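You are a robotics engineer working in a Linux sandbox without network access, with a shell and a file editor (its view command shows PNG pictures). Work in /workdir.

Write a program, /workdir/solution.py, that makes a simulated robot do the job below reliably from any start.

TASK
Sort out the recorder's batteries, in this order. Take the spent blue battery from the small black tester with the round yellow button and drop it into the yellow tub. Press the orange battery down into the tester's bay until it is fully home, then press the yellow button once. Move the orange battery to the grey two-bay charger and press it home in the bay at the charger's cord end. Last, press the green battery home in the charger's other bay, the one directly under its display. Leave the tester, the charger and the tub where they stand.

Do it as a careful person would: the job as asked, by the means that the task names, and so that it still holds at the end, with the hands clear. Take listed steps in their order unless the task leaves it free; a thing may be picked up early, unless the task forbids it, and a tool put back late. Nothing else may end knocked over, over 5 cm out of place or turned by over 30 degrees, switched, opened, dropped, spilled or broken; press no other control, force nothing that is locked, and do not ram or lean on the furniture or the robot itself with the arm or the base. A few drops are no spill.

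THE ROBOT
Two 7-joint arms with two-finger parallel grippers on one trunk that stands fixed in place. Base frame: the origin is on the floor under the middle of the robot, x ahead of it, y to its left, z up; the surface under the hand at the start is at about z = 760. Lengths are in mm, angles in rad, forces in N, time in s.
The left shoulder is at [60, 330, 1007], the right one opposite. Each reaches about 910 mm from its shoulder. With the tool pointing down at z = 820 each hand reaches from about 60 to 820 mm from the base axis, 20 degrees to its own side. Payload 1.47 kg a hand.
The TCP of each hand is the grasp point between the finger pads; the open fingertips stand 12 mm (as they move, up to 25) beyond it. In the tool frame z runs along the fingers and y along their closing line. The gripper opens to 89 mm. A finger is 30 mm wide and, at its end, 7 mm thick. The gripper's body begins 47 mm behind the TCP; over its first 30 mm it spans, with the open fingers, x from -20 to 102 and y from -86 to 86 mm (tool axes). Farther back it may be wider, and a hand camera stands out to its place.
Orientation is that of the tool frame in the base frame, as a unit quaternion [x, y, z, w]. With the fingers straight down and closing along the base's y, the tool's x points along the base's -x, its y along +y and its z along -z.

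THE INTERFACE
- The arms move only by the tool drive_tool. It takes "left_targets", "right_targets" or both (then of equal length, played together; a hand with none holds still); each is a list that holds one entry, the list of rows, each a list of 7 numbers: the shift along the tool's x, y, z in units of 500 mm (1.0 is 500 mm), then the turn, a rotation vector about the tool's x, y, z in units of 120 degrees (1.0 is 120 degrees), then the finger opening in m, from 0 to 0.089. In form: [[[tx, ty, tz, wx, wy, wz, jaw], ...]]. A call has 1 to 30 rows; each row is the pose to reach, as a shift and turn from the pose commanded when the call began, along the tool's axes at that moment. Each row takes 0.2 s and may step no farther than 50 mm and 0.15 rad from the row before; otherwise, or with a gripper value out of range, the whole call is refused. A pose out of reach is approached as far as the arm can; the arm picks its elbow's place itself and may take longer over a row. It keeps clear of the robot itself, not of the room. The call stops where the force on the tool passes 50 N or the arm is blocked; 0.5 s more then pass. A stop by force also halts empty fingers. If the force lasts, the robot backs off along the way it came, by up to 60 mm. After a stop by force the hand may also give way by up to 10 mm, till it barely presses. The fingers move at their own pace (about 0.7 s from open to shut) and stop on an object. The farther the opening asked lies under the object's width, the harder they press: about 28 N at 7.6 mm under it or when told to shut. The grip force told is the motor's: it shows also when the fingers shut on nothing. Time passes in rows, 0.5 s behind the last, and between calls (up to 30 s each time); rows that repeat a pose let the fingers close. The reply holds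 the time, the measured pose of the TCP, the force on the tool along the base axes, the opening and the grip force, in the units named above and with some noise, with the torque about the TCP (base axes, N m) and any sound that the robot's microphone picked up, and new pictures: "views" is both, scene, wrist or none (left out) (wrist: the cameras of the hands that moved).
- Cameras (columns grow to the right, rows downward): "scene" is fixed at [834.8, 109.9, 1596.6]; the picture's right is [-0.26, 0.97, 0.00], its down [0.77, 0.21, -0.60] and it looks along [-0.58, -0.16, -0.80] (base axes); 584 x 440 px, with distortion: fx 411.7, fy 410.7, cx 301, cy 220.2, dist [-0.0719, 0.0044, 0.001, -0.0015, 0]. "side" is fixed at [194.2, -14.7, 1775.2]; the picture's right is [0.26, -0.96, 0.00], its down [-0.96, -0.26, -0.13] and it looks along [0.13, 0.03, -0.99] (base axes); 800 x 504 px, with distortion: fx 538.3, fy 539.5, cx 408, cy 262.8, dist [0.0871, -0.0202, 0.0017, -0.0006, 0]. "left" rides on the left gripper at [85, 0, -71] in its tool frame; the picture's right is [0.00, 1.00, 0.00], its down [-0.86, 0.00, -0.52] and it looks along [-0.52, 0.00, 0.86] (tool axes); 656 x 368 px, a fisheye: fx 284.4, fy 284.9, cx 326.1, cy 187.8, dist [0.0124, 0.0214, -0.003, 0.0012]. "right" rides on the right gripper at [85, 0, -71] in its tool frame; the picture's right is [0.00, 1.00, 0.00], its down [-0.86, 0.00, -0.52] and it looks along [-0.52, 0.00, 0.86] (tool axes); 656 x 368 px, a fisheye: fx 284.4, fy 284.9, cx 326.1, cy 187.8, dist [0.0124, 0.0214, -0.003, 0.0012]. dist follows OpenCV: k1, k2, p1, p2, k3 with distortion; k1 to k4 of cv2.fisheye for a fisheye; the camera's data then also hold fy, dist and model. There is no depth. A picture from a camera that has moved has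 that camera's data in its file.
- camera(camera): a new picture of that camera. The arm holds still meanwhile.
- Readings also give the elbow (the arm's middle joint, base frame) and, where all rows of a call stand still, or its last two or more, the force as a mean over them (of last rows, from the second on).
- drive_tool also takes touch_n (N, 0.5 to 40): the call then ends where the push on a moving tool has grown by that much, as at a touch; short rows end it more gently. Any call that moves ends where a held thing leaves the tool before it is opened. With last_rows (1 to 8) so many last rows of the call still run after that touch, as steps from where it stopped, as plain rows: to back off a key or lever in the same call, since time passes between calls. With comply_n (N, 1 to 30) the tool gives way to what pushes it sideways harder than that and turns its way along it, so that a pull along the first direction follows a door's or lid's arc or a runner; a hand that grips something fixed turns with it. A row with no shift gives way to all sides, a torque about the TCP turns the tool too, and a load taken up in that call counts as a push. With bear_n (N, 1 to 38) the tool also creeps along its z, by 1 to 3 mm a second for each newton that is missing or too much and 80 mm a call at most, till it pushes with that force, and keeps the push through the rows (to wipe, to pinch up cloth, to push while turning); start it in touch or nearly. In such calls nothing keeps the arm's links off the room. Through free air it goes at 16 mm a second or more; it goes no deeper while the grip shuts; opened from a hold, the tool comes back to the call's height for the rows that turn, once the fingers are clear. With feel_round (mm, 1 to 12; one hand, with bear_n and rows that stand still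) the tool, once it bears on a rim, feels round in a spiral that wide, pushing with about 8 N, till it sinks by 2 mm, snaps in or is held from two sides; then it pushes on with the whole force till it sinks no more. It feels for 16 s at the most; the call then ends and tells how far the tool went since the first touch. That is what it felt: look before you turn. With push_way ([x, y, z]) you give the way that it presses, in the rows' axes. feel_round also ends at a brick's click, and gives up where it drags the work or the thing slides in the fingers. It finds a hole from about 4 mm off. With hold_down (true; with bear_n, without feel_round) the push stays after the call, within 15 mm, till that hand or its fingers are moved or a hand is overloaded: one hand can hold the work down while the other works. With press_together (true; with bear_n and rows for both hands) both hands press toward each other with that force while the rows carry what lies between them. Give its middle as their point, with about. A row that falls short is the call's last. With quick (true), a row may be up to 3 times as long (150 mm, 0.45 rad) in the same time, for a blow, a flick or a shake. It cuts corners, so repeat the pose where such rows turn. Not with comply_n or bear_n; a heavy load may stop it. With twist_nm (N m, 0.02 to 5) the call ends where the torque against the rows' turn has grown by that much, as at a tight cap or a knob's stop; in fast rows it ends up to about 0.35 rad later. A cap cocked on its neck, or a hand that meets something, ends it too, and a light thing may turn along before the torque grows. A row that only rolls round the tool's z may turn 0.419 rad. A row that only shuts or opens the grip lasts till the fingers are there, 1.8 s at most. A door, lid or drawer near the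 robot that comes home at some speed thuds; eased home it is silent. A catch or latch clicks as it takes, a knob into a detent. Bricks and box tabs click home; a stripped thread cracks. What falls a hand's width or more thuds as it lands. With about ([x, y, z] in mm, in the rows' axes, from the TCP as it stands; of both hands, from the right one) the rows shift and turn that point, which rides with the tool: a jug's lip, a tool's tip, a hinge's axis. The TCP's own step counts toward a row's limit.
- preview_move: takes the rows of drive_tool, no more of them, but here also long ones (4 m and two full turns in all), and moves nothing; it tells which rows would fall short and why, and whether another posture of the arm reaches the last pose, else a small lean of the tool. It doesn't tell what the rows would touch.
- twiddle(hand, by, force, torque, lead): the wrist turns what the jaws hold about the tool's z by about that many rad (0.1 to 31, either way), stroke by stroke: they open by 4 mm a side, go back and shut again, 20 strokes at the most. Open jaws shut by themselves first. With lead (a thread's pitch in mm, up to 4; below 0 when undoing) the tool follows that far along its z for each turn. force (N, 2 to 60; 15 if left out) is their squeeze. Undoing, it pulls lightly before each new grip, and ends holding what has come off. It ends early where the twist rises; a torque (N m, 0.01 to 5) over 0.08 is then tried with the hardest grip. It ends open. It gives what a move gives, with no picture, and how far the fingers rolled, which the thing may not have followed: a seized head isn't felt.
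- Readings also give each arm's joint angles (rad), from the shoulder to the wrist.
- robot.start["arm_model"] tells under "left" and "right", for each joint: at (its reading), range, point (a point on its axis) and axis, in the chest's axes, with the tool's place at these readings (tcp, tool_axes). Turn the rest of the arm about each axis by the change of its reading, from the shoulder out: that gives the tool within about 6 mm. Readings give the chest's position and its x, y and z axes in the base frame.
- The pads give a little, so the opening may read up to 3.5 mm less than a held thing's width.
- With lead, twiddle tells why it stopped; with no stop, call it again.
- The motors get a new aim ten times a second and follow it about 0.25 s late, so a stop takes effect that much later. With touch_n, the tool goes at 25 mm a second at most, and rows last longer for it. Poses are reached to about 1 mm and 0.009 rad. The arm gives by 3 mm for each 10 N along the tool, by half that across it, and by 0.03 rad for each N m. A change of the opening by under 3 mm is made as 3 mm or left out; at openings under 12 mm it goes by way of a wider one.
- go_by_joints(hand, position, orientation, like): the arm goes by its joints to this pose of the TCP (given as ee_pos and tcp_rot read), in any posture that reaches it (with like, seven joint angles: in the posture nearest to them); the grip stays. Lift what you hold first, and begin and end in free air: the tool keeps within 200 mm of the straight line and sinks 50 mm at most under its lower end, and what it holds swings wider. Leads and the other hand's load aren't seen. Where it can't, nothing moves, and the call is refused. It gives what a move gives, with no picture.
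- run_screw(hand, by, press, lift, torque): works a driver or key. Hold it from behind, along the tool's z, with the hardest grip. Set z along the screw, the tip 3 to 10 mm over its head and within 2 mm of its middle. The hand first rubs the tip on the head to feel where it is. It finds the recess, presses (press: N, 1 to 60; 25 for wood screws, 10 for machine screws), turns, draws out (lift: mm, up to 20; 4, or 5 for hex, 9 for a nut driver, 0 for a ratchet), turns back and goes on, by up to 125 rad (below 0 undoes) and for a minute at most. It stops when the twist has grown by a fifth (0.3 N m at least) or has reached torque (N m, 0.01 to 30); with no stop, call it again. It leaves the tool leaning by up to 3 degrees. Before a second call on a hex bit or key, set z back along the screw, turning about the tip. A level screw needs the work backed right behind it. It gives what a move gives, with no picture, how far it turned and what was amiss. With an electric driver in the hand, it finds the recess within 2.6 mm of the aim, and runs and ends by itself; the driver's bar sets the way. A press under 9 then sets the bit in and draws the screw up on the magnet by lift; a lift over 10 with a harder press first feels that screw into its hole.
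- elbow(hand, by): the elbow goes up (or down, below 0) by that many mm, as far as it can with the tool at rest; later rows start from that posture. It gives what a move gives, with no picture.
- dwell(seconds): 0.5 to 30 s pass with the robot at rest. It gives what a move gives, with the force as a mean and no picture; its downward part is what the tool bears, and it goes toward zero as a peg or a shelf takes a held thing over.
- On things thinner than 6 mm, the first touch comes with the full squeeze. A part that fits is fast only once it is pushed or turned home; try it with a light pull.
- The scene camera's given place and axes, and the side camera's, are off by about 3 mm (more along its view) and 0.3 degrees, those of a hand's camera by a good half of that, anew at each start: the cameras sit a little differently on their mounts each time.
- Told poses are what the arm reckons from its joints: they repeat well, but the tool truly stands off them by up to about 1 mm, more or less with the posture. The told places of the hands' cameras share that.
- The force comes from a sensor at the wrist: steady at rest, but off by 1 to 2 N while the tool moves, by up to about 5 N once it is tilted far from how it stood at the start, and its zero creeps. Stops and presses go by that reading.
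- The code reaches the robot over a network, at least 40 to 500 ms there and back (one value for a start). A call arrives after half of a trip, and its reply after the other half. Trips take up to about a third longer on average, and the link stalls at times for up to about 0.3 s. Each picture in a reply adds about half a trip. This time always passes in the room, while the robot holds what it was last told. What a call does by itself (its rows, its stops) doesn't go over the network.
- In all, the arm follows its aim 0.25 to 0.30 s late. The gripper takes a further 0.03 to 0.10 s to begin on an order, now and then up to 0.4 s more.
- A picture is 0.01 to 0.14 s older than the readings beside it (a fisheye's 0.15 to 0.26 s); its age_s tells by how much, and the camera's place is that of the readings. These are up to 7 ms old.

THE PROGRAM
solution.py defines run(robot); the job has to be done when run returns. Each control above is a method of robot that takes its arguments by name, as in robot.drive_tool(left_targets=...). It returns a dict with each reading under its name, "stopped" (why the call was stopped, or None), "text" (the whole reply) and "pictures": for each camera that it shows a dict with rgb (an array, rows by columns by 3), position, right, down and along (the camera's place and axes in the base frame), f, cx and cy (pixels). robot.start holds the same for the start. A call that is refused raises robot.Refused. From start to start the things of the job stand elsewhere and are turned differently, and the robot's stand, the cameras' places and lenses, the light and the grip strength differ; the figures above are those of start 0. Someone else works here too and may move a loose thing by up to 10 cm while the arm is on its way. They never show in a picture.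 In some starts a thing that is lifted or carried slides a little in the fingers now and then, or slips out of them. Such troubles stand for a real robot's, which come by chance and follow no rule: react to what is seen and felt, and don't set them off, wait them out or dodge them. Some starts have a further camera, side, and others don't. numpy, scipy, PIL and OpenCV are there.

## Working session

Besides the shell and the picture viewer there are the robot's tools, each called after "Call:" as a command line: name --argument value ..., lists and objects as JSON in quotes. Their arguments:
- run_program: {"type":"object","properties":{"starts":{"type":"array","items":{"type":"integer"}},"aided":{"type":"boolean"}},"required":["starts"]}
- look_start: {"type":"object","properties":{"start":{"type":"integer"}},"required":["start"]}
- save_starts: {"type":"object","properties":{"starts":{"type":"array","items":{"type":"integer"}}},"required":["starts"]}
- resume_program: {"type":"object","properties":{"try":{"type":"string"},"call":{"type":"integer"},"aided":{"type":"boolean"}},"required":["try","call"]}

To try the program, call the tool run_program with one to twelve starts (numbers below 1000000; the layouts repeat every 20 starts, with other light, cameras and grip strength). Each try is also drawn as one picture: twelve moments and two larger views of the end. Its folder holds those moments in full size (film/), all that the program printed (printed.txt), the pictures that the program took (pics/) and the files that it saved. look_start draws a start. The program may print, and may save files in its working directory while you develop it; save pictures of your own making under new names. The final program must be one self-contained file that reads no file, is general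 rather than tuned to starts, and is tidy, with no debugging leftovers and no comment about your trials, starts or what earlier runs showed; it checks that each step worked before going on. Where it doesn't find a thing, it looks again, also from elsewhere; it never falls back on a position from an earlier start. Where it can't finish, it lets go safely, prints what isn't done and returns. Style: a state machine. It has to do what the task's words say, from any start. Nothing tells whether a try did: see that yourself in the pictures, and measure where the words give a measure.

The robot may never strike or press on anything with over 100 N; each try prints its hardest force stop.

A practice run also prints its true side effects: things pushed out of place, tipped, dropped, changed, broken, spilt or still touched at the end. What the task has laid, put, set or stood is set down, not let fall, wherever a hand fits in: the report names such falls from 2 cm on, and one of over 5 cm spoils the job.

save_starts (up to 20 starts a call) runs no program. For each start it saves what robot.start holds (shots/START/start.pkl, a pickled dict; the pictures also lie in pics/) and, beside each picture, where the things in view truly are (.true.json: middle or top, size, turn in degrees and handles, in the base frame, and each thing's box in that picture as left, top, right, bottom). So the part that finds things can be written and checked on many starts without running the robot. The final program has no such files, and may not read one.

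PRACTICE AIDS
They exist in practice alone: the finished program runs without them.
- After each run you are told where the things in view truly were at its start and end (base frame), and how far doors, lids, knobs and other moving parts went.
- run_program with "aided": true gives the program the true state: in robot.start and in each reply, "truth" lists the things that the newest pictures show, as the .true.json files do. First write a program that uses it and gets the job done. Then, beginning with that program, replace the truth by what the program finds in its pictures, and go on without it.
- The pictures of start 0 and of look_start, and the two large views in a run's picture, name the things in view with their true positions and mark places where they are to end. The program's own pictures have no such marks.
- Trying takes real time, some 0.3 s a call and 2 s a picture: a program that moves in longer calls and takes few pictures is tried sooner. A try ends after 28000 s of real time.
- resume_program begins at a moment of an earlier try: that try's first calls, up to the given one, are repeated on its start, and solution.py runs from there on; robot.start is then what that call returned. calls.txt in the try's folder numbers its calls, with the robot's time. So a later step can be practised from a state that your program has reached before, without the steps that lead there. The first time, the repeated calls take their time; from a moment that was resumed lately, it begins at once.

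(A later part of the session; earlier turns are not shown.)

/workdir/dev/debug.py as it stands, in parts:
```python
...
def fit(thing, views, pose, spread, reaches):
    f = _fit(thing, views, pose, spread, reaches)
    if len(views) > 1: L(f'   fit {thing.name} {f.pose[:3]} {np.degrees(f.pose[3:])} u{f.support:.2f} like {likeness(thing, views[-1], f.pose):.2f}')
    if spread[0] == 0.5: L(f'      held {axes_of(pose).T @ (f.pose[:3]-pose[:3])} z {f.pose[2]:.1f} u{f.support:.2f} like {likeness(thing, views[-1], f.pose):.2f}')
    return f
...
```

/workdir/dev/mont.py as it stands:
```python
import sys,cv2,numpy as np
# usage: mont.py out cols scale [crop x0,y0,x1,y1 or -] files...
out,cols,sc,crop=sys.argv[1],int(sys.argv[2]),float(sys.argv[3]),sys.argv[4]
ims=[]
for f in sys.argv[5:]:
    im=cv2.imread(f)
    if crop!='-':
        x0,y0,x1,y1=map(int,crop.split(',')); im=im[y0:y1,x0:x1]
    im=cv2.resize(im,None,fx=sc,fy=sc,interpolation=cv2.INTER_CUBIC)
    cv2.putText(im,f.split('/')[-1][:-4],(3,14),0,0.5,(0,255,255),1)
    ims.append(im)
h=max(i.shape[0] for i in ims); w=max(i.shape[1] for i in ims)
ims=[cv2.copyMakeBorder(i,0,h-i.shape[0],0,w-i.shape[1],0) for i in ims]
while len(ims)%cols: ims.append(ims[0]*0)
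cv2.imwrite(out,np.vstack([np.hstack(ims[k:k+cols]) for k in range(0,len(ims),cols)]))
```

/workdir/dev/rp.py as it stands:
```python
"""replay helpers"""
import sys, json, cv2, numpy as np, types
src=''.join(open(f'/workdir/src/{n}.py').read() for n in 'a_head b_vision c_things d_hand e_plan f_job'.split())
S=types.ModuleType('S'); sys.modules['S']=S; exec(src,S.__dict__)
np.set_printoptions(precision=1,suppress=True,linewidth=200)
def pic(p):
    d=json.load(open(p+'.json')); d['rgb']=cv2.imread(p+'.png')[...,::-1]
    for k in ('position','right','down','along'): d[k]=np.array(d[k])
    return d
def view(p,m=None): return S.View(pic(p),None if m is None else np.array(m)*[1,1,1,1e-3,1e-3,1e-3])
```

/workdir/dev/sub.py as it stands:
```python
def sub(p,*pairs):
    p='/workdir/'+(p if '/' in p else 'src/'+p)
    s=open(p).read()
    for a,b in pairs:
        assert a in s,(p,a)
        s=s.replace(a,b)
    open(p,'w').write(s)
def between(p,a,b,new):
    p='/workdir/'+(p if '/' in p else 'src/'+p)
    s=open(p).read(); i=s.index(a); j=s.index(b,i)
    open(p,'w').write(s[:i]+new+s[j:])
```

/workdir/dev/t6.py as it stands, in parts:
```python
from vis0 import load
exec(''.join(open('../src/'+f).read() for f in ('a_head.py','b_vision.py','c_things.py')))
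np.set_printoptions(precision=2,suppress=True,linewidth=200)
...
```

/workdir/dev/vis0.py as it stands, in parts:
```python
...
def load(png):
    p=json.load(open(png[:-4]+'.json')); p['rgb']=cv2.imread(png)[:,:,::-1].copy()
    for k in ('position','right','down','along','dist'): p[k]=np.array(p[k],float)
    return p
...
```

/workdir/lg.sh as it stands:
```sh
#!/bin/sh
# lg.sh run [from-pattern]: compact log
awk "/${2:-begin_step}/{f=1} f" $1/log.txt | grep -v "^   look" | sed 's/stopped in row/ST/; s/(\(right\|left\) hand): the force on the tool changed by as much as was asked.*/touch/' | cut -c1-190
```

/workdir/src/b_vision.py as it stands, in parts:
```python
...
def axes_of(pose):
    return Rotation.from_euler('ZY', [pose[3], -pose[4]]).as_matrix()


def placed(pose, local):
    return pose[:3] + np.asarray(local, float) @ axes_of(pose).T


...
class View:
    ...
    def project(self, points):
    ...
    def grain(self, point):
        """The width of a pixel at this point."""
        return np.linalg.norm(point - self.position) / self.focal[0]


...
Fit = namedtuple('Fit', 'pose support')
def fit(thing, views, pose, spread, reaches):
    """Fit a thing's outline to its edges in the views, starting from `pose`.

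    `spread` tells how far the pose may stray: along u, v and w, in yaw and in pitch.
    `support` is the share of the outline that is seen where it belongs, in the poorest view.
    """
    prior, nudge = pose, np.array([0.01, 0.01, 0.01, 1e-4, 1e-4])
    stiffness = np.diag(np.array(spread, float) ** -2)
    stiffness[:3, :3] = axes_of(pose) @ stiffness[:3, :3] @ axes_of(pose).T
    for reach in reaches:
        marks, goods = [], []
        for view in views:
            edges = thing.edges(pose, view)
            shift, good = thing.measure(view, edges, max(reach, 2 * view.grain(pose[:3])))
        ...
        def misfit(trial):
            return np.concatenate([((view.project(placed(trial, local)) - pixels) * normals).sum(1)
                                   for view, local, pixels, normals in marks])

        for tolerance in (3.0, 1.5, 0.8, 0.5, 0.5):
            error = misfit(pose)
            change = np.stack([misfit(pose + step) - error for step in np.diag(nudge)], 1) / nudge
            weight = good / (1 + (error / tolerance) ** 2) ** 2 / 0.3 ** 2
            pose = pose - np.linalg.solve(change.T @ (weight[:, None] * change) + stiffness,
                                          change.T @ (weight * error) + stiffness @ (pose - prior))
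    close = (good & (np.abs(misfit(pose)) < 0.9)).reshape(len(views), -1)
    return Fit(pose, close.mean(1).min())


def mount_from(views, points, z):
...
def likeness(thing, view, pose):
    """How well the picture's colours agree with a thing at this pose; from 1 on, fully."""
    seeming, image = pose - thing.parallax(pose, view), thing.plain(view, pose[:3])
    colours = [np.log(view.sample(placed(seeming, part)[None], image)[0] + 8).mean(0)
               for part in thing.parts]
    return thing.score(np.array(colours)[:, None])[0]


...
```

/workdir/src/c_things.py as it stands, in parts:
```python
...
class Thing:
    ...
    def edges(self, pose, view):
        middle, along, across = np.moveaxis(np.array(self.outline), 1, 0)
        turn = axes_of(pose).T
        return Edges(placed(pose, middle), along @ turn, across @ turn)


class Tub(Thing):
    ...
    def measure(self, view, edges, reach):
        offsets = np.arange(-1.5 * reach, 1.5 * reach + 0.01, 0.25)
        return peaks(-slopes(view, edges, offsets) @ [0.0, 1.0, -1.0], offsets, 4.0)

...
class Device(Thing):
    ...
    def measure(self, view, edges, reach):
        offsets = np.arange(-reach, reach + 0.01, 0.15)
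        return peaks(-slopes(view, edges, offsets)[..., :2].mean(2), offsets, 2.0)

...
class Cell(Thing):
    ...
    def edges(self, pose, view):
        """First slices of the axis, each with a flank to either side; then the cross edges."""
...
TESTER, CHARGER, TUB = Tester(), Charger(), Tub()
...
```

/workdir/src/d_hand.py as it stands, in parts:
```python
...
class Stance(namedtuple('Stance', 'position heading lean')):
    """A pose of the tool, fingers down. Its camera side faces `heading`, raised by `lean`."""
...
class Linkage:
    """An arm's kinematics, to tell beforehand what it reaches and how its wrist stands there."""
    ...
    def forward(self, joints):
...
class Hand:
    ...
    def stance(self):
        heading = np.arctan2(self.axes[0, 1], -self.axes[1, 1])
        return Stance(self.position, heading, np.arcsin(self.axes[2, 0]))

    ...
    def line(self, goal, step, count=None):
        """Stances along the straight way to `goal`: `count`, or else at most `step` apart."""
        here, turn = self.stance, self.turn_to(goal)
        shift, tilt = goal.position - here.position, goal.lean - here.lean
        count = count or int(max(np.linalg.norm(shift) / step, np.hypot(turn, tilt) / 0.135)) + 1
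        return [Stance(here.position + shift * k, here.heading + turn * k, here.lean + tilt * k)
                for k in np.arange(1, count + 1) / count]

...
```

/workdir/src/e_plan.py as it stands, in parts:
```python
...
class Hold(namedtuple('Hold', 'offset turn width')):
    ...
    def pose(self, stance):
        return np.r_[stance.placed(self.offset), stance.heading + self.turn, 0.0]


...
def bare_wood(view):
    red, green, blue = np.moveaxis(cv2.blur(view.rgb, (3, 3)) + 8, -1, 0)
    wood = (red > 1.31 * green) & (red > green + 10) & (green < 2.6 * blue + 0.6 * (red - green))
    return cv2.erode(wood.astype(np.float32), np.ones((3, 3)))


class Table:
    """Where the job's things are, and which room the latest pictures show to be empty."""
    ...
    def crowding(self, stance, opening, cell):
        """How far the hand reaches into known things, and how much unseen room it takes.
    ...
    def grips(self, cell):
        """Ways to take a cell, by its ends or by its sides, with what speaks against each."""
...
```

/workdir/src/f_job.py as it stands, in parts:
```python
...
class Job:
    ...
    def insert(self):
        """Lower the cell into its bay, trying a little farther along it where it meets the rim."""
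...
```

```bash
cd /workdir; ls runs/017_start4/pics/*png | head -14 | tr '\n' ' '; cat > /tmp/c.py <<'E'
import sys; sys.path.insert(0,'/workdir/dev')
from rp import *
import glob
p=sorted(glob.glob('/workdir/runs/017_start4/pics/*_right.png'))[6][:-4]; print(p)
v=view(p); out=[]
for g in ([410.8,7.6,788.2],[411.3,0.2,788.1]):
    f=S.fit(S.CHARGER,[v],np.r_[g,np.radians(94),0],S.CHARGER.spread,(4,2.5,1.5)); print(f)
    im=cv2.resize(cv2.imread(p+'.png'),None,fx=3,fy=3,interpolation=cv2.INTER_CUBIC)
    e=S.CHARGER.edges(f.pose,v); sh,good=S.CHARGER.measure(v,e,1.5)
    for m,a,gd,s in zip(e.middle,e.along,good,sh):
        q=(v.project(np.array([m-a,m+a]))*3+1).astype(int); cv2.line(im,tuple(q[0]),tuple(q[1]),(0,255,0) if gd and abs(s)<0.45 else (0,0,255),1)
    c=(v.project(f.pose[None,:3])[0]*3).astype(int); out.append(im[max(0,c[1]-300):c[1]+300,c[0]-350:c[0]+350])
h=min(o.shape[0] for o in out)
cv2.imwrite('/tmp/m.png',np.hstack([o[:h] for o in out]))
E
OMP_NUM_THREADS=1 python /tmp/c.py
```

```text
runs/017_start4/pics/000_left.png runs/017_start4/pics/000_right.png runs/017_start4/pics/000_scene.png runs/017_start4/pics/000_side.png runs/017_start4/pics/007_right.png runs/017_start4/pics/011_right.png runs/017_start4/pics/015_right.png runs/017_start4/pics/020_right.png runs/017_start4/pics/025_right.png runs/017_start4/pics/030_right.png runs/017_start4/pics/036_right.png runs/017_start4/pics/041_right.png runs/017_start4/pics/046_right.png runs/017_start4/pics/051_right.png /workdir/runs/017_start4/pics/030_right
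Fit(pose=array([410.8,   7.6, 788.2,   1.6,   0. ]), support=np.float64(0.8571428571428571))
Fit(pose=array([411.3,   0.2, 788.1,   1.6,   0. ]), support=np.float64(1.0))
```

View /tmp/m.png

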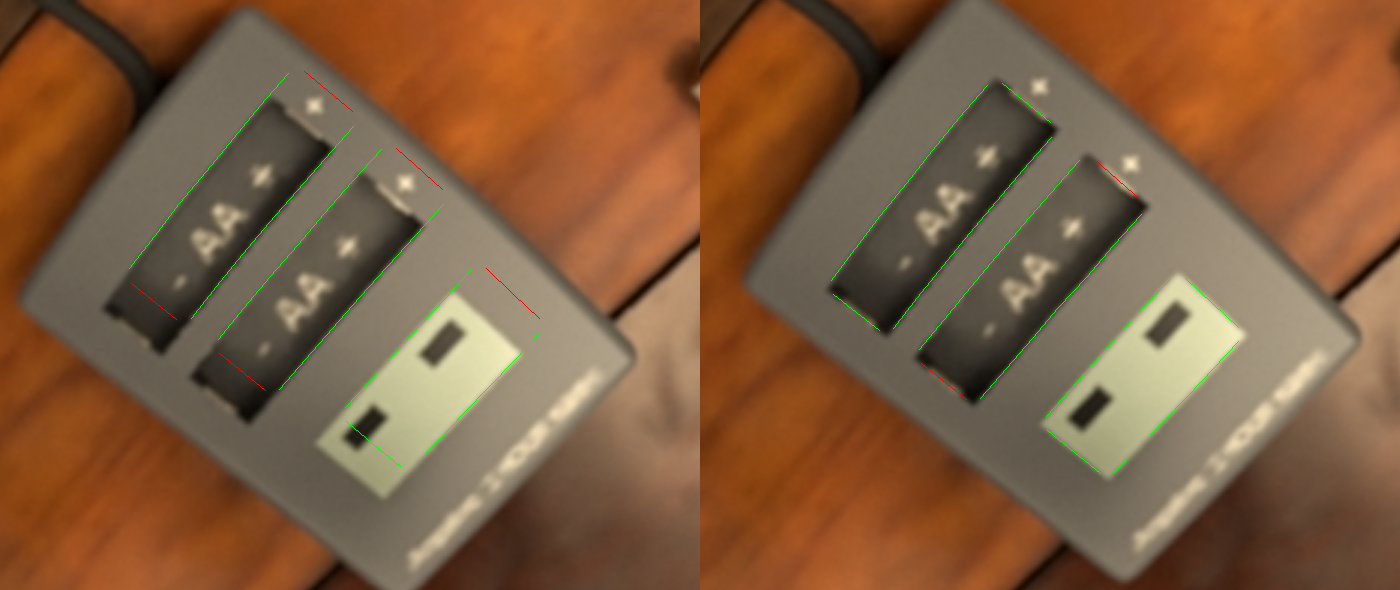

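```bash
cd /workdir; cat dev/ds.py; cat dev/e8.py | head -60; ls runs | tr '\n' ' '; nproc; free -g | head -2
```

```text
import pickle, glob, numpy as np, cv2
def runs():
    out={}
    for f in sorted(glob.glob('/workdir/runs/0[01][09]_start*/data.pkl')):
        s=int(f.split('start')[1].split('/')[0])
        d=pickle.load(open(f,'rb'))
        for e in d:
            for k in ('position','right','down','along','dist'): e['pic'][k]=np.array(e['pic'][k],float)
        out[s]=d
    return dict(sorted(out.items()))
def mont(ims,cols,out,sc=1.0,labels=None):
    L=[]
    for i,im in enumerate(ims):
        im=np.ascontiguousarray(im[:,:,::-1]) if im.ndim==3 else cv2.cvtColor(im,cv2.COLOR_GRAY2BGR)
        if sc!=1: im=cv2.resize(im,None,fx=sc,fy=sc,interpolation=cv2.INTER_CUBIC)
        if labels: cv2.putText(im,str(labels[i]),(3,14),0,0.5,(0,255,255),1)
        L.append(im)
    h=max(i.shape[0] for i in L); w=max(i.shape[1] for i in L)
    L=[cv2.copyMakeBorder(i,0,h-i.shape[0],0,w-i.shape[1],0) for i in L]
    while len(L)%cols: L.append(L[0]*0)
    cv2.imwrite(out,np.vstack([np.hstack(L[k:k+cols]) for k in range(0,len(L),cols)]))

def run(robot):
    np.set_printoptions(precision=2,suppress=True,linewidth=200)
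    tr={t['name']:t for t in robot.start['truth']}
    for side,dev,b in (('right',TESTER,tr['tester bay']),('left',CHARGER,tr['front charger bay'])):
        H=Hand(robot,side); O=Hand(robot,'left' if side=='right' else 'right')
        if side=='right': O.move(Stance(np.array([330.,350,1050]),0,0))
        yaw=np.radians(b['yaw']); hd=yaw-np.pi/2
        p=np.array([*b['top'][:2],TABLE+dev.height,yaw,0]); p[:3]=placed(p,[0,-list(dev.bays.values())[-1][1],0])
        H.jaw=50
        V=[]
        for dh,lean,z in ((-1.57,.25,905),(1.57,.25,905),(0,.25,905),(0,0,880)):
            st=Stance(np.zeros(3),hd+dh,lean); c=st.axes@[85,0,-71]
            st=Stance(np.r_[p[:2]-c[:2]*(1 if lean else .3),z],hd+dh,lean)
            H.move(st); V.append(H.look()); print('cal',H.position-st.position,H.joints,H.linkage.solve(st,H.joints))
        f=fit(dev,V,p,[10,10,.01,.2,1e-4],(6,3,1.5,1.5),[1.7]*3+[.003]*3); H.mount=f.mount
        print(side,'cal',f.pose-p,f.mount,f.support,f.scatter)
        for v in V:
            v.mount=f.mount; print('   ',fit(dev,[v],f.pose,[5,5,.01,.2,1e-4]).pose-f.pose)
        base=Stance(np.r_[b['top'][:2],845.],hd,0)
        def rep(tag,st):
            a=H.position-st.position
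            v=H.look(); g=fit(dev,[v],f.pose,[5,5,.01,.2,1e-4])
            print(tag,'arrive',a,'settled',H.position-st.position,'dev',(g.pose-f.pose)[[0,1,3]]*[1,1,57.3],'%.2f'%g.support,'hd %.2f lean %.2f roll %.2f'%(57.3*wrap(H.stance.heading-st.heading),57.3*H.stance.lean,57.3*H.axes[2,1]))
        for d in ((0,30,0),(0,-30,0),(30,0,0),(-30,0,0)):
            H.move(base.shifted(np.array(d,float)+[0,0,10])); H.move(base); rep(f'from {d}',base)
            H.move(base); rep('   again',base)
            H.move(base.shifted([0,0,-8.]),2); rep('   down',base.shifted([0,0,-8.]))
        for dy in (.5,1,1.5,1,.5,0,-.5):
            st=base.shifted([0,dy,-8.]); H.move(st); a=H.position-st.position; H.read(robot.dwell(seconds=.5)); print('dy',dy,a,H.position-st.position)
        H.move(base.at_height(930))
        H.move(Stance(np.array([330.,-350 if side=='right' else 350,1050]),0,0))
002_start0 003_start0 004_start0 005_start0 006_start0 007_start0 008_start0 009_start1 009_start2 010_start12 010_start13 010_start15 010_start16 010_start3 010_start4 010_start5 010_start6 010_start7 010_start8 011_start3 012_start3 013_start3 014_start3 015_start3 016_start10 016_start13 016_start5 016_start8 017_start0 017_start1 017_start11 017_start2 017_start4 017_start6 017_start7 017_start9 2
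               total        used        free      shared  buff/cache   available
Mem:               3           0           3           0           0           3
```

```bash
cd /workdir; ./lg.sh runs/017_start1 "todo=2" | head -70 | cut -c1-175
```

```text
== begin_step t=190 right todo=2
== find_cell t=190 right todo=2
   r 4 zmax 905 to [ 547.4 -166.3  905. ] h1 l0.01 err [0.3 0.2 0. ] w0.0 q7 -0.0  
   r 4 zmax 905 to [ 458.5 -209.8  905. ] h20 l0.25 err [-0.5 -0.3 -0.5] w0.0 q7 -0.5  
   see orange battery 110.0 0.6s [ 519.2 -187.9  776.1] 90.5 s1.26 u1.00; [ 519.2 -187.9  776.8] 90.5 s1.26 u1.00;
   see tub 110.0 0.0s [ 280.7 -200.5  843.4] -8.0 s-0.25 u0.00;
   see tester 110.0 0.4s [ 540.3 -187.3  779.7] 90.7 s1.16 u1.00; [ 540.3 -187.3  779.8] 90.6 s1.16 u1.00;
   see charger 110.0 0.7s [464.6 -48.4 786.7] 94.4 s1.21 u1.00; [464.6 -48.4 786.7] 94.4 s1.21 u1.00;
== aim t=194 right todo=2
   grip cost 46.1 [ 519.2 -187.9  806. ] turn 0 lean 0 off [ 0.   0.  27.7] open 22 rest True direct False 0.4s
   r 10 zmax 916 to [ 519.2 -187.9  916. ] h91 l0.00 err [ 0.2  0.2 -0. ] w0.0 q7 -1.2  
   see tub 110.0 0.0s [ 280.4 -202.2  843.9] -8.0 s0.88 u0.67;
   see tester 110.0 0.2s [ 540.2 -188.8  779.6] 90.6 s1.17 u1.00; [ 540.2 -188.9  779.4] 90.6 s1.17 u1.00;
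   see charger 110.0 0.3s [ 577.4 -206.1  786. ] -103.2 s0.46 u0.14; [ 568.5 -194.9  785.8] -112.4 s0.03 u0.26;
   fit orange battery [ 519.1 -188.   779.8] [90.4  1.4] u0.91 like 1.27
== aim t=200 right todo=2
   grip cost 46.1 [ 519.1 -188.   806. ] turn 0 lean 0 off [ 0.   0.  27.7] open 22 rest True direct False 0.2s
== grasp t=200 right todo=2
   r 1 zmax 916 to [ 519.1 -188.   916. ] h90 l0.00 err [-0.4  0.1  0.1] w21.9 q7 -1.2  
   r 16 zmax 896 to [ 519.1 -188.   802. ] h90 l0.00 err [0.7 0.3 4. ] w21.9 q7 -1.0 {'touch_n': 4.0} ST 15 touch
   r 5 zmax 806 to [ 519.8 -187.7  806. ] h91 l-0.00 err [1.5 0.8 3.4] w0.0 q7 -1.0  
   r 5 zmax 809 to [ 521.3 -186.9  809.4] h91 l0.00 err [-1.4 -0.4 -3.3] w21.9 q7 -1.0  
== recover t=212 right todo=2
   r 5 zmax 905 to [ 519.9 -187.2  905. ] h91 l-0.00 err [-0.1 -1.2  0. ] w21.9 q7 -1.1  
== find_cell t=216 right todo=2
   r 10 zmax 905 to [ 459.1 -209.9  905. ] h20 l0.25 err [ 0.9 -0.2 -0.1] w21.9 q7 -0.5  
   see orange battery 110.0 0.6s [ 523.5 -187.5  777.4] 91.3 s1.23 u1.00; [ 523.5 -187.5  776.8] 91.3 s1.23 u1.00;
   see tub 110.0 0.0s [ 280.4 -202.2  843.9] -8.0 s-0.23 u0.00;
   see tester 110.0 0.4s [ 543.5 -187.   779.8] 90.9 s1.16 u1.00; [ 543.5 -187.   779.7] 90.9 s1.16 u1.00;
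   see charger 110.0 0.5s [464.6 -48.5 787.1] 94.3 s1.20 u1.00; [464.6 -48.4 787.1] 94.3 s1.20 u1.00;
== aim t=219 right todo=2
   grip cost 81.6 [ 523.8 -197.5  808.3] turn 0 lean 0 off [10.   0.  29.9] open 32 rest True direct False 0.2s
   r 10 zmax 918 to [ 523.8 -197.5  918.3] h91 l0.00 err [ 0.1  0.1 -0.1] w21.9 q7 -1.2  
   see tub 110.0 0.0s [ 280.2 -202.   843.5] -8.0 s0.88 u0.67;
   see tester 110.0 0.2s [ 543.1 -188.1  780.1] 90.8 s1.17 u1.00; [ 543.1 -188.1  780. ] 90.8 s1.17 u1.00;
   see charger 110.0 0.3s [ 546.8 -193.7  782.6] -102.6 s0.56 u0.24; [ 575.9 -202.   785.3] -122.1 s0.02 u0.21;
   fit orange battery [ 523.4 -187.6  779.4] [91.3  1.2] u1.00 like 1.24
== aim t=225 right todo=2
   grip cost 81.6 [ 523.6 -197.6  808.3] turn 0 lean 0 off [10.   0.  29.9] open 32 rest True direct False 0.2s
== grasp t=225 right todo=2
   r 1 zmax 918 to [ 523.6 -197.6  918.3] h91 l0.00 err [ 0.2 -0.1  0. ] w32.1 q7 -1.2  
   r 16 zmax 898 to [ 523.6 -197.6  804.3] h91 l0.00 err [0.1 0.4 1.2] w32.1 q7 -1.0 {'touch_n': 4.0} 
   r 5 zmax 806 to [ 523.7 -197.2  805.5] h91 l-0.00 err [0.  0.4 0.5] w11.1 q7 -1.0  
   r 2 zmax 835 to [ 523.7 -196.7  835. ] h91 l-0.00 err [-0.4 -1.  -2.3] w11.1 q7 -1.0  
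== set_aside t=236 right todo=2
   r 5 zmax 835 to [ 476.1 -169.2  835. ] h67 l0.00 err [-0.3  0.2 -0.1] w11.1 q7 -0.6  
   r 13 zmax 820 to [ 476.1 -169.2  791.8] h67 l0.00 err [0.2 0.1 2.9] w11.1 q7 -0.5 {'touch_n': 3.0} 
   r 5 zmax 795 to [ 476.3 -169.1  794.7] h67 l0.00 err [ 0.1  0.  -0.1] w20.8 q7 -0.5  
   r 6 zmax 905 to [ 476.4 -169.1  905. ] h67 l0.00 err [0.6 0.  0.2] w20.8 q7 -0.8  
== find_cell t=249 right todo=2
   r 7 zmax 905 to [ 420.1 -181.8  905. ] h20 l0.25 err [-0.4 -0.9  0.1] w20.8 q7 -0.4  
   see orange battery 110.0 0.6s [ 479.9 -160.1  765.9] 67.2 s1.23 u1.00; [ 479.8 -160.1  765.8] 67.3 s1.23 u1.00;
   see tub 110.0 0.0s [ 281.5 -201.1  843.5] -8.0 s-0.07 u0.12;
   see tester 110.0 0.4s [ 544.3 -186.8  779.4] 91.4 s1.16 u1.00; [ 544.2 -186.8  779.5] 91.4 s1.16 u1.00;
   see charger 110.0 0.5s [464.6 -48.6 787. ] 94.2 s1.21 u1.00; [464.6 -48.6 787. ] 94.2 s1.21 u1.00;
== aim t=252 right todo=2
   grip cost 0.0 [ 479.9 -160.1  788. ] turn 90 lean 0 off [ 0.   0.  20.8] open 62 rest False direct True 0.2s
   r 6 zmax 904 to [ 479.9 -160.1  898. ] h-23 l0.00 err [-0.4  0.3  0.3] w20.8 q7 0.6  
   see tub 110.0 0.0s [ 280.2 -201.6  843.5] -8.0 s-0.03 u0.17;
   see tester 110.0 0.3s [ 543.7 -187.1  780.6] 91.4 s1.18 u1.00; [ 543.7 -187.1  780.7] 91.4 s1.18 u1.00;
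   see charger 110.0 0.5s [464.4 -48.4 787.4] 94.4 s1.21 u0.90; [464.4 -48.4 787.3] 94.4 s1.21 u0.90;
   fit orange battery [ 479.5 -160.5  768.3] [67.5 -2.7] u1.00 like 1.25
== aim t=257 right todo=2
   grip cost 0.0 [ 479.5 -160.5  789.1] turn 90 lean 0 off [ 0.   0.  20.8] open 62 rest False direct True 0.2s
== grasp t=257 right todo=2
   r 1 zmax 899 to [ 479.5 -160.5  899.1] h-23 l0.00 err [ 0.5  0.2 -0.4] w62.1 q7 0.6  
   r 15 zmax 875 to [ 479.5 -160.5  789.1] h-23 l0.00 err [0.2 0.2 0. ] w62.1 q7 0.3 {'touch_n': 4.0} 
   r 5 zmax 789 to [ 479.7 -160.3  789.1] h-22 l-0.00 err [-0.1  0.2  0.3] w50.5 q7 0.3  
   r 3 zmax 835 to [ 479.6 -160.1  835. ] h-22 l0.00 err [ 0.1  0.5 -0.1] w50.5 q7 0.4  
== insert t=269 right todo=2
```

```bash
cd /workdir; ls runs/017_start1/pics/*png | sed 's/.*\///' | tr '\n' ' '; cat > /tmp/g.py <<'E'
import sys; sys.path.insert(0,'/workdir/dev')
from rp import *
T=S.Table()
T.poses={S.TESTER:np.r_[540.2,-188.8,779.6,np.radians(90.6),0],S.CHARGER:np.r_[465,-48,787,np.radians(94),0],S.TUB:np.r_[280,-202,845,0,0],S.ORANGE:np.r_[519.1,-188,778.35,np.radians(90.4),0]}
import glob
for v in []: T.clearings.append((v,S.bare_wood(v)))
for g in sorted(T.grips(S.ORANGE),key=lambda g:g.cost)[:8]:
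    print(f'{g.cost:.1f}',np.degrees(g.hold.turn),g.stance.lean,g.hold.offset,g.opening,np.array(T.crowding(g.stance,g.opening,S.ORANGE)))
E
OMP_NUM_THREADS=1 python /tmp/g.py; grep "grip cost" runs/017_start{0,1,2,4,6,9,11}/log.txt | grep "rest True" | cut -c1-150
```

```text
000_left.png 000_right.png 000_scene.png 000_side.png 008_right.png 012_right.png 016_right.png 020_right.png 025_right.png 030_right.png 036_right.png 044_left.png 049_left.png 054_left.png 060_left.png 066_right.png 067_scene.png 068_side.png 071_right.png 080_right.png 090_right.png 094_right.png 095_scene.png 096_side.png 099_right.png 107_right.png 119_right.png 128_right.png 137_right.png 138_scene.png 139_side.png 142_right.png 153_right.png 154_scene.png 155_side.png 158_right.png 172_right.png 173_scene.png 174_side.png 177_right.png 185_right.png 196_right.png 205_right.png 206_scene.png 207_side.png 210_right.png 214_right.png 215_scene.png 216_side.png 219_right.png 223_right.png 224_scene.png 225_side.png 228_right.png 236_right.png 246_right.png 255_right.png 33.3 90.0 0 [ 0.   0.  25.3] 57 [ 0.  22.4]
34.9 0.0 0 [ 0.   0.  27.7] 22 [ 0.  19.4]
35.0 180.0 0 [ 0.   0.  27.7] 22 [ 0.  19.5]
35.7 90.0 0 [-6.   0.  25.3] 57 [ 0. 23.]
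37.1 -90.0 0 [ 0.   0.  25.3] 57 [ 0.  23.2]
37.4 0.0 0 [10.   0.  27.7] 22 [ 0.  18.9]
37.4 0.0 0 [-10.    0.   27.7] 22 [ 0.  18.9]
37.4 180.0 0 [10.   0.  27.7] 22 [ 0.  18.9]
runs/017_start0/log.txt:   grip cost 8.9 [518.8 -90.2 803.6] turn 90 lean 0 off [ 0.   0.  25.3] open 62 rest True direct True 0.2s
runs/017_start0/log.txt:   grip cost 8.9 [518.8 -90.3 803.6] turn 90 lean 0 off [ 0.   0.  25.3] open 62 rest True direct True 0.2s
runs/017_start0/log.txt:   grip cost 9.0 [518.8 -90.  803.6] turn 90 lean 0 off [ 0.   0.  25.3] open 62 rest True direct True 0.2s
runs/017_start0/log.txt:   grip cost 8.9 [518.7 -89.9 803.6] turn 90 lean 0 off [ 0.   0.  25.3] open 62 rest True direct True 0.2s
runs/017_start1/log.txt:   grip cost 8.9 [ 520.1 -189.3  803.6] turn 90 lean 0 off [ 0.   0.  25.3] open 62 rest True direct True 0.2s
runs/017_start1/log.txt:   grip cost 8.9 [ 520.1 -190.   803.6] turn 90 lean 0 off [ 0.   0.  25.3] open 62 rest True direct True 0.2s
runs/017_start1/log.txt:   grip cost 46.1 [ 519.2 -187.9  806. ] turn 0 lean 0 off [ 0.   0.  27.7] open 22 rest True direct False 0.4s
runs/017_start1/log.txt:   grip cost 46.1 [ 519.1 -188.   806. ] turn 0 lean 0 off [ 0.   0.  27.7] open 22 rest True direct False 0.2s
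runs/017_start1/log.txt:   grip cost 81.6 [ 523.8 -197.5  808.3] turn 0 lean 0 off [10.   0.  29.9] open 32 rest True direct False 0.2s
runs/017_start1/log.txt:   grip cost 81.6 [ 523.6 -197.6  808.3] turn 0 lean 0 off [10.   0.  29.9] open 32 rest True direct False 0.2s
runs/017_start2/log.txt:   grip cost 8.9 [ 469.1 -190.1  803.6] turn 90 lean 0 off [ 0.   0.  25.3] open 62 rest True direct True 0.4s
runs/017_start2/log.txt:   grip cost 8.9 [ 469.  -190.4  803.6] turn 90 lean 0 off [ 0.   0.  25.3] open 62 rest True direct True 0.2s
runs/017_start2/log.txt:   grip cost 8.9 [ 469.9 -189.8  803.6] turn 90 lean 0 off [ 0.   0.  25.3] open 62 rest True direct True 0.1s
runs/017_start2/log.txt:   grip cost 8.9 [ 469.8 -190.   803.6] turn 90 lean 0 off [ 0.   0.  25.3] open 62 rest True direct True 0.2s
runs/017_start4/log.txt:   grip cost 8.9 [ 467.7 -137.6  803.6] turn 90 lean 0 off [ 0.   0.  25.3] open 62 rest True direct True 0.2s
runs/017_start4/log.txt:   grip cost 8.9 [ 467.8 -137.8  803.6] turn 90 lean 0 off [ 0.   0.  25.3] open 62 rest True direct True 0.2s
runs/017_start4/log.txt:   grip cost 46.1 [ 469.6 -135.7  806. ] turn 0 lean 0 off [ 0.   0.  27.7] open 22 rest True direct False 0.2s
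runs/017_start4/log.txt:   grip cost 8.9 [ 469.  -135.9  803.6] turn 90 lean 0 off [ 0.   0.  25.3] open 62 rest True direct True 0.2s
runs/017_start4/log.txt:   grip cost 8.9 [ 469.5 -136.   803.6] turn 90 lean 0 off [ 0.   0.  25.3] open 62 rest True direct True 0.2s
runs/017_start6/log.txt:   grip cost 8.9 [ 520.4 -189.9  803.6] turn 90 lean 0 off [ 0.   0.  25.3] open 62 rest True direct True 0.2s
runs/017_start6/log.txt:   grip cost 8.9 [ 520.4 -190.1  803.6] turn 90 lean 0 off [ 0.   0.  25.3] open 62 rest True direct True 0.2s
runs/017_start6/log.txt:   grip cost 8.9 [ 521.6 -189.8  803.6] turn 90 lean 0 off [ 0.   0.  25.3] open 62 rest True direct True 0.2s
runs/017_start6/log.txt:   grip cost 8.9 [ 521.6 -190.1  803.6] turn 90 lean 0 off [ 0.   0.  25.3] open 62 rest True direct True 0.2s
runs/017_start9/log.txt:   grip cost 9.0 [519.9 -89.4 803.6] turn 90 lean 0 off [ 0.   0.  25.3] open 62 rest True direct True 0.1s
runs/017_start9/log.txt:   grip cost 8.9 [519.9 -89.7 803.6] turn 90 lean 0 off [ 0.   0.  25.3] open 62 rest True direct True 0.2s
runs/017_start9/log.txt:   grip cost 9.0 [522.1 -88.2 803.6] turn 90 lean 0 off [ 0.   0.  25.3] open 62 rest True direct True 0.2s
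runs/017_start9/log.txt:   grip cost 8.9 [522.  -88.4 803.6] turn 90 lean 0 off [ 0.   0.  25.3] open 62 rest True direct True 0.2s
runs/017_start11/log.txt:   grip cost 8.9 [ 519.1 -139.7  803.6] turn 90 lean 0 off [ 0.   0.  25.3] open 62 rest True direct True 0.2s
runs/017_start11/log.txt:   grip cost 8.9 [ 519.  -140.3  803.6] turn 90 lean 0 off [ 0.   0.  25.3] open 62 rest True direct True 0.1s
runs/017_start11/log.txt:   grip cost 8.9 [ 520.8 -141.3  803.6] turn 90 lean 0 off [ 0.   0.  25.3] open 62 rest True direct True 0.4s
runs/017_start11/log.txt:   grip cost 8.9 [ 520.8 -141.7  803.6] turn 90 lean 0 off [ 0.   0.  25.3] open 62 rest True direct True 0.2s
```

```bash
cd /workdir; cat > /tmp/k.py <<'E'
import sys; sys.path.insert(0,'/workdir/dev')
from rp import *
import pickle
np.set_printoptions(precision=2)
from scipy.spatial.transform import Rotation
def solve(self,stance,joints):
        joints, roll, axes = np.array(joints), joints[2], stance.axes
        for i in range(60):
            tcp, tool, jacobian = self.forward(joints)
            error = np.r_[(stance.position - tcp) / 300, Rotation.from_matrix(axes @ tool.T).as_rotvec(), roll - joints[2]]
            if np.abs(error).max() < 2e-3: break
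            jacobian = np.vstack([jacobian, np.eye(7)[2]])
            step = np.linalg.solve(jacobian.T @ jacobian + 1e-4 * np.eye(7), jacobian.T @ error)
            joints += step * min(1.0, 0.4 / np.abs(step).max())
        return i,joints,error
for n in (7,1,9,0):
    s=pickle.load(open(f'shots/{n}/start.pkl','rb'))
    K=S.Linkage(s,'right'); j=np.array(s['right_joint angles'])
    print(n,j)
    for st in (S.Stance(np.array([330.,-350,1050]),0,0),S.Stance(np.array([519.,-188,803]),0,0),S.Stance(np.array([519.,-188,923]),0,0)):
        print('   ',*solve(K,st,j))
print(K.points,K.pivots,K.rest,sep='\n')
E
OMP_NUM_THREADS=1 python /tmp/k.py; cat dev/kin.py | head -60
```

```text
7 [ 1.44 -0.46 -0.82  1.99 -0.34  1.49 -2.44]
    59 [ 1.74 -1.59 -0.82  2.3  -0.94  2.16 -5.13] [-0.05 -0.03  0.11  0.01 -0.06  0.03 -0.  ]
    11 [ 1.1   0.42 -0.82  2.18  0.47  0.73 -6.32] [ 0.  0. -0.  0.  0.  0.  0.]
    10 [ 1.1   0.12 -0.82  2.08  0.1   0.99 -6.06] [ 0. -0.  0. -0.  0. -0. -0.]
1 [-1.11 -0.64  0.83  2.09  0.46  1.52  2.72]
    59 [-1.93 -1.62  0.83  2.3   0.95  2.19 -1.34] [-0.04  0.05  0.12 -0.02 -0.07 -0.03  0.  ]
    7 [-0.52  0.42  0.83  2.18 -0.48  0.73  0.64] [ 0.  0.  0.  0.  0.  0. -0.]
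    7 [-0.51  0.12  0.83  2.08 -0.11  0.99  0.38] [ 0.  0. -0.  0. -0.  0.  0.]
9 [ 1.57 -0.42 -1.01  1.94 -0.36  1.45 -2.49]
    59 [ 1.38 -1.38 -1.01  2.39 -0.95  1.81  0.97] [-0.15  0.09  0.33 -0.03 -0.08  0.21 -0.  ]
    7 [ 1.27  0.53 -1.01  2.16  0.64  0.79 -0.15] [ 0.  0. -0.  0. -0. -0. -0.]
    8 [ 1.28  0.15 -1.01  2.07  0.15  0.99  0.19] [ 0.  0. -0. -0. -0. -0. -0.]
0 [ 1.13 -0.53 -0.43  1.96 -0.21  1.67 -2.41]
    8 [ 0.58 -0.83 -0.44  2.4  -0.32  1.52  0.29] [-0.  0.  0.  0.  0.  0.  0.]
    8 [ 0.73  0.32 -0.43  2.19  0.21  0.67  0.15] [ 0.  0. -0. -0.  0. -0. -0.]
    8 [ 0.72  0.09 -0.43  2.08  0.05  0.99  0.27] [ 0. -0. -0. -0. -0. -0. -0.]
[[  60.  -330.  1007.1]
 [  60.  -330.  1007.1]
 [  -2.3 -463.9 1260.1]
 [  35.1 -436.  1284.1]
 [ 294.  -225.2 1393. ]
 [ 294.  -225.2 1393. ]
 [ 350.5 -174.5 1295.9]]
[[ 0.    0.    1.  ]
 [-0.91  0.42  0.  ]
 [-0.21 -0.46  0.86]
 [-0.67  0.71  0.21]
 [ 0.74  0.67  0.1 ]
 [-0.67  0.74 -0.  ]
 [-0.   -0.   -1.  ]]
[ 1.14 -0.53 -0.43  1.96 -0.22  1.67 -2.41]
class Kin:
    def __init__(s, start, side):
        m = start['arm_model'][side]
        s.at = np.array(m['at']); s.lo, s.hi = np.array(m['range']).T
        C = np.array(start['chest axes']).T; o = np.array(start['chest position'])
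        s.pt = np.array(m['point']) @ C.T + o
        s.ax = np.array(m['axis']) @ C.T; s.ax /= np.linalg.norm(s.ax, axis=1)[:, None]
        s.tcp = C @ np.array(m['tcp']) + o
        s.R0 = Rot.from_matrix(C @ np.array(m['tool_axes']).T).as_matrix()
    def fk(s, q):
        R = np.eye(3); t = np.zeros(3); ax = []; pt = []
        for a, p, E in zip(s.ax, s.pt, Rot.from_rotvec(s.ax*(q - s.at)[:, None]).as_matrix()):
            ax.append(R @ a); pt.append(R @ p + t)
            t = t + R @ (p - E @ p); R = R @ E
        P = R @ s.tcp + t; ax = np.array(ax); pt = np.array(pt)
        return P, R @ s.R0, np.vstack([np.cross(ax, P - pt).T/300, ax.T]), pt
    def ik(s, p, R, q, q3=0.0):
        q = np.array(q, float)
        for _ in range(60):
            P, Q, J, _p = s.fk(q)
            e = np.r_[(p - P)/300, Rot.from_matrix(R @ Q.T).as_rotvec(), q3 - q[2]]
            if np.abs(e).max() < 1e-3: return q
            J = np.vstack([J, np.eye(7)[2]])
            d = np.linalg.solve(J.T @ J + 1e-4*np.eye(7), J.T @ e)
            q = q + d*min(1, 0.4/np.abs(d).max())
        return None
```

```bash
cd /workdir; ./lg.sh runs/017_start1 "todo=1" | grep "green\|==" | head -20 | cut -c1-175;  ./lg.sh runs/017_start4 "== drop" | head -12 | cut -c1-175; P=runs/017_start1/pics; python dev/mont.py /tmp/m.png 2 1.2 - $P/205_right.png $P/210_right.png $P/219_right.png $P/228_right.png
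```

```text
== begin_step t=297 right todo=1
== find_cell t=297 right todo=1
   see green battery 450 2.0s [525.2  18.5 768.1] 19.1 s1.24 u0.91; [530.   17.8 784.9] 19.1 s1.05 u1.00;
   see green battery 450 0.9s [513.1   7.  785.5] 26.4 s1.16 u1.00; [522.   24.5 768.5] 17.4 s0.77 u1.00;
   see green battery 450 1.5s [517.7  22.7 783.6] 18.6 s0.81 u1.00; [526.3  20.6 767.7] 19.3 s0.79 u1.00;
   see green battery 450 3.5s [524.3  18.4 768.3] 19.1 s0.98 u1.00; [524.6  13.6 785.7] 19.2 s0.94 u1.00;
   see green battery 110.0 0.6s [524.8  21.1 768.7] 20.9 s1.24 u1.00; [524.7  21.  770.4] 21.0 s1.24 u1.00;
== aim t=308 right todo=1
   fit green battery [524.4  20.8 770.8] [20.6 -1.3] u0.55 like 1.27
== find_cell t=315 right todo=1
   see green battery 110.0 0.5s [525.1  21.5 768.4] 20.8 s1.25 u1.00; [525.   21.5 768.4] 20.8 s1.25 u1.00;
== aim t=321 right todo=1
   fit green battery [524.9  21.5 769.6] [20.8 -0.9] u0.45 like 1.27
== find_cell t=328 right todo=1
   see green battery 110.0 0.5s [524.8  21.4 769. ] 20.8 s1.25 u1.00; [524.7  21.4 771.1] 20.8 s1.25 u1.00;
== aim t=334 right todo=1
   fit green battery [524.4  21.2 770.6] [20.3 -1.4] u0.73 like 1.27
== aim t=340 right todo=1
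== grasp t=340 right todo=1
== insert t=352 right todo=1
== drop t=196 right todo=5
   r 16 zmax 905 to [ 242.1 -135.6  905. ] h40 l0.00 err [0.  0.3 0.2] w50.5 q7 0.2  
   see tub 110.0 0.1s [ 237.2 -133.3  843.8] 8.0 s0.65 u0.75; [ 242.7 -128.1  845.1] -8.0 s0.78 u0.12;
   r 1 zmax 885 to [ 237.2 -133.3  885. ] h40 l0.00 err [-0.6 -0.7 -0.2] w50.5 q7 0.2  
   r 4 zmax 864 to [ 237.2 -133.3  840. ] h40 l0.00 err [0.5 0.4 0.5] w50.5 q7 0.2 {'touch_n': 3.0} 
   r 5 zmax 840 to [ 237.7 -132.9  840.5] h40 l0.00 err [-0.2 -0.2 -0.6] w55.1 q7 0.2  
   r 5 zmax 840 to [ 237.5 -133.1  839.9] h40 l0.00 err [ 0.1  1.4 -0.3] w30.4 q7 0.2  
   r 4 zmax 905 to [ 237.4 -131.9  905. ] h40 l0.00 err [ 0.2 -0.6  0.7] w30.4 q7 0.2  
== check_tub t=211 right todo=5
   r 16 zmax 906 to [226.  -70.2 905. ] h-80 l0.25 err [-0.2 -0.2 -0.6] w30.4 q7 2.4  
   see tub 110.0 0.1s [ 240.4 -131.2  843.6] 8.0 s1.20 u0.96; [ 240.4 -131.2  843.6] -6.0 s1.20 u0.96;
== begin_step t=216 right todo=4
```

View /tmp/m.png

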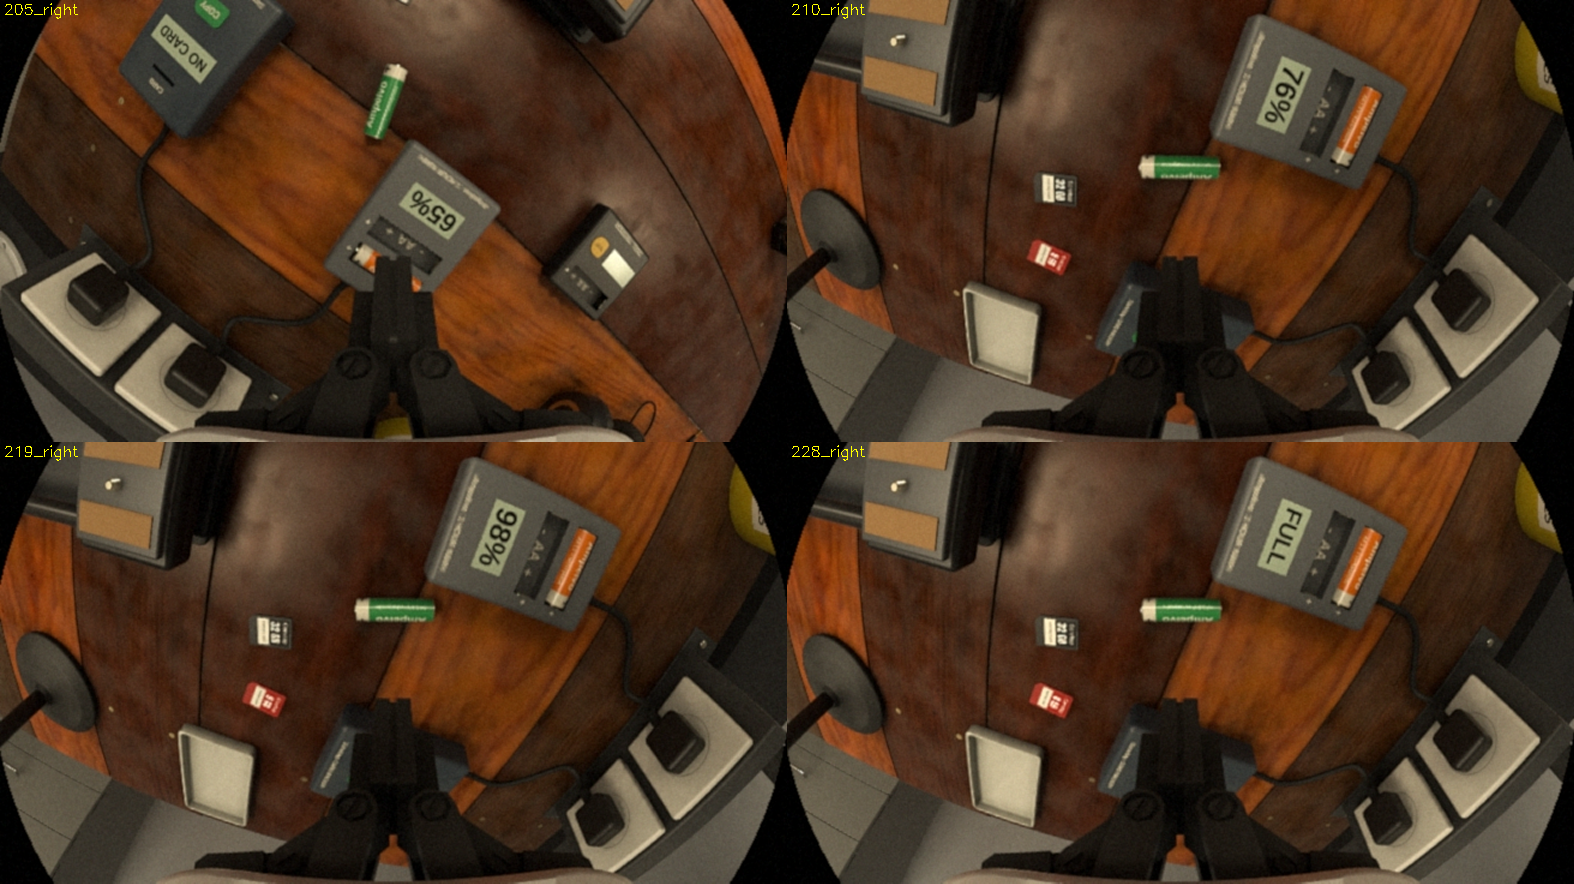

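```bash
cd /workdir/dev; cat > /tmp/ed.py <<'E'
import sys; sys.path.insert(0,'/workdir/dev')
from sub import *
sub('b_vision.py',('''    close = (good & (np.abs(misfit(pose)) < 0.9)).reshape(len(views), -1)
    return Fit(pose, close.mean(1).min())''','''    close = (good & (np.abs(misfit(pose)) < 0.9)).reshape(len(views), -1)
    lengthwise = np.abs(edges.across @ axes_of(pose)[:, 0]) < 0.7
    support = (close[:, lengthwise].mean(1) + close[:, ~lengthwise].mean(1)) / 2
    return Fit(pose, support.min())'''),
('''in the poorest view.
''','''in the poorest view;
    the edges along u count as much as those across it, however few these are.
'''))
E
python /tmp/ed.py; cat > /workdir/dev/t_rank.py <<'E'
import sys; sys.path.insert(0,'/workdir/dev')
from rp import *
import glob,pickle,re
rows=[]
for d in sorted(glob.glob('/workdir/runs/01[567]_start*')):
    n=int(d.split('start')[1])%20
    tr={}
    for f in glob.glob(f'/workdir/shots/{n}/pics/*.true.json'):
        tr.update({t['name']:t for t in json.load(open(f))['things']})
    P={}
    for dev,name,bay in ((S.TESTER,'tester bay','bay'),(S.CHARGER,'front charger bay','display bay')):
        b=tr[name]; p=np.r_[b['top'][:2],760+dev.height,np.radians(b['yaw']),0]; p[:3]=S.placed(p,[0,-dev.bays[bay],0]); P[dev]=p
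    for f in sorted(glob.glob(d+'/pics/*_right.png')+glob.glob(d+'/pics/*_left.png')):
        v=view(f[:-4])
        for dev,p in P.items():
            px=v.project(p[None,:3])[0]
            if v.grain(p[:3])>1.0 or not (200<px[0]<450 and 50<px[1]<230): continue
            fits=[]
            for sh in ((0,0),(3,0),(-3,0),(7,0),(-7,0),(11,0),(-11,0),(0,6),(0,-6)):
                g=p.copy(); g[:3]=S.placed(p,[*sh,0]); q=S.fit(dev,[v],g,dev.spread,(4,2.5,1.5))
                fits.append((q.pose,q.support,S.likeness(dev,v,q.pose)))
            rows.append((f,dev.name,p,fits))
pickle.dump(rows,open('/tmp/rank.pkl','wb'))
E
cd /workdir; time OMP_NUM_THREADS=1 python dev/t_rank.py; cat > /tmp/r2.py <<'E'
import pickle,numpy as np
np.set_printoptions(precision=2,suppress=True,linewidth=200)
rows=pickle.load(open('/tmp/rank.pkl','rb'))
for name in ('tester','charger'):
    T=[];W=[]
    for f,n,p,fits in rows:
        if n!=name: continue
        b=max(fits,key=lambda q:q[1]); T.append((b[1],b[2],np.linalg.norm(b[0][:2]-p[:2]),f))
        for q in fits:
            if np.linalg.norm(q[0][:2]-b[0][:2])>2: W.append((q[1],q[2],b[1],b[2],np.linalg.norm(q[0][:2]-b[0][:2]),f))
    print(name,len(T),'support pct',np.percentile([t[0] for t in T],[0,2,5,10,50]),'score',np.percentile([t[1] for t in T],[0,2,5,10,50]),'err',np.percentile([t[2] for t in T],[50,90,100]))
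    for t in sorted(T)[:6]: print('  low',np.array(t[:3]),t[3][14:])
    for t in sorted(T,key=lambda t:t[1])[:4]: print('  lowscore',np.array(t[:3]),t[3][14:])
    for w in sorted([w for w in W if w[1]>0.5],key=lambda w:-(w[0]*min(w[1],.8))/(w[2]*min(max(w[3],.01),.8)))[:8]: print('  wrong',np.array(w[:5]),w[5][14:])
E
python /tmp/r2.py
```

```text
tester 103 support pct [1. 1. 1. 1. 1.] score [1.03 1.09 1.16 1.16 1.18] err [2.38 3.8  6.05]
  low [1.   1.03 6.05] 017_start4/pics/236_right.png
  low [1.   1.09 3.36] 017_start4/pics/141_right.png
  low [1.   1.09 5.18] 017_start4/pics/218_right.png
  low [1.   1.16 3.8 ] 017_start6/pics/141_right.png
  low [1.   1.16 1.57] 016_start13/pics/068_right.png
  low [1.   1.16 2.14] 017_start6/pics/122_right.png
  lowscore [1.   1.03 6.05] 017_start4/pics/236_right.png
  lowscore [1.   1.09 3.36] 017_start4/pics/141_right.png
  lowscore [1.   1.09 5.18] 017_start4/pics/218_right.png
  lowscore [1.   1.16 3.8 ] 017_start6/pics/141_right.png
  wrong [0.65 0.8  1.   1.22 3.55] 017_start2/pics/146_right.png
  wrong [0.65 0.61 1.   1.16 3.53] 016_start8/pics/142_right.png
charger 198 support pct [0.64 0.71 0.77 0.79 1.  ] score [-0.95 -0.71  0.06  0.86  1.2 ] err [2.15 3.47 7.68]
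  low [0.64 0.08 2.45] 017_start1/pics/223_right.png
  low [ 0.65 -0.28  2.87] 017_start6/pics/218_right.png
  low [0.65 0.45 3.  ] 016_start5/pics/180_left.png
  low [0.7  0.14 2.35] 017_start2/pics/175_right.png
  low [0.71 1.19 1.93] 017_start11/pics/205_left.png
  low [0.72 0.26 2.73] 017_start1/pics/214_right.png
  lowscore [ 0.74 -0.95  0.3 ] 016_start13/pics/188_left.png
  lowscore [ 0.81 -0.9   3.81] 017_start2/pics/185_right.png
  lowscore [ 0.77 -0.9   3.93] 017_start2/pics/180_right.png
  lowscore [ 0.81 -0.85  5.86] 016_start13/pics/206_right.png
  wrong [ 0.65  1.19  0.65 -0.28  6.71] 017_start6/pics/218_right.png
  wrong [ 0.65  1.19  0.65 -0.28  6.71] 017_start6/pics/218_right.png
  wrong [ 0.79  1.15  0.79 -0.22  6.53] 016_start10/pics/210_left.png
  wrong [ 0.79  1.15  0.79 -0.22  6.53] 016_start10/pics/210_left.png
  wrong [ 0.79  1.15  0.79 -0.22  6.53] 016_start10/pics/210_left.png
  wrong [ 0.79  1.19  0.81 -0.85  7.12] 016_start13/pics/206_right.png
  wrong [ 0.79  1.19  0.81 -0.85  7.12] 016_start13/pics/206_right.png
  wrong [ 0.77  1.19  0.81 -0.7   6.67] 016_start13/pics/215_right.png
real	1m39.207s
user	1m35.710s
sys	0m3.039s
```

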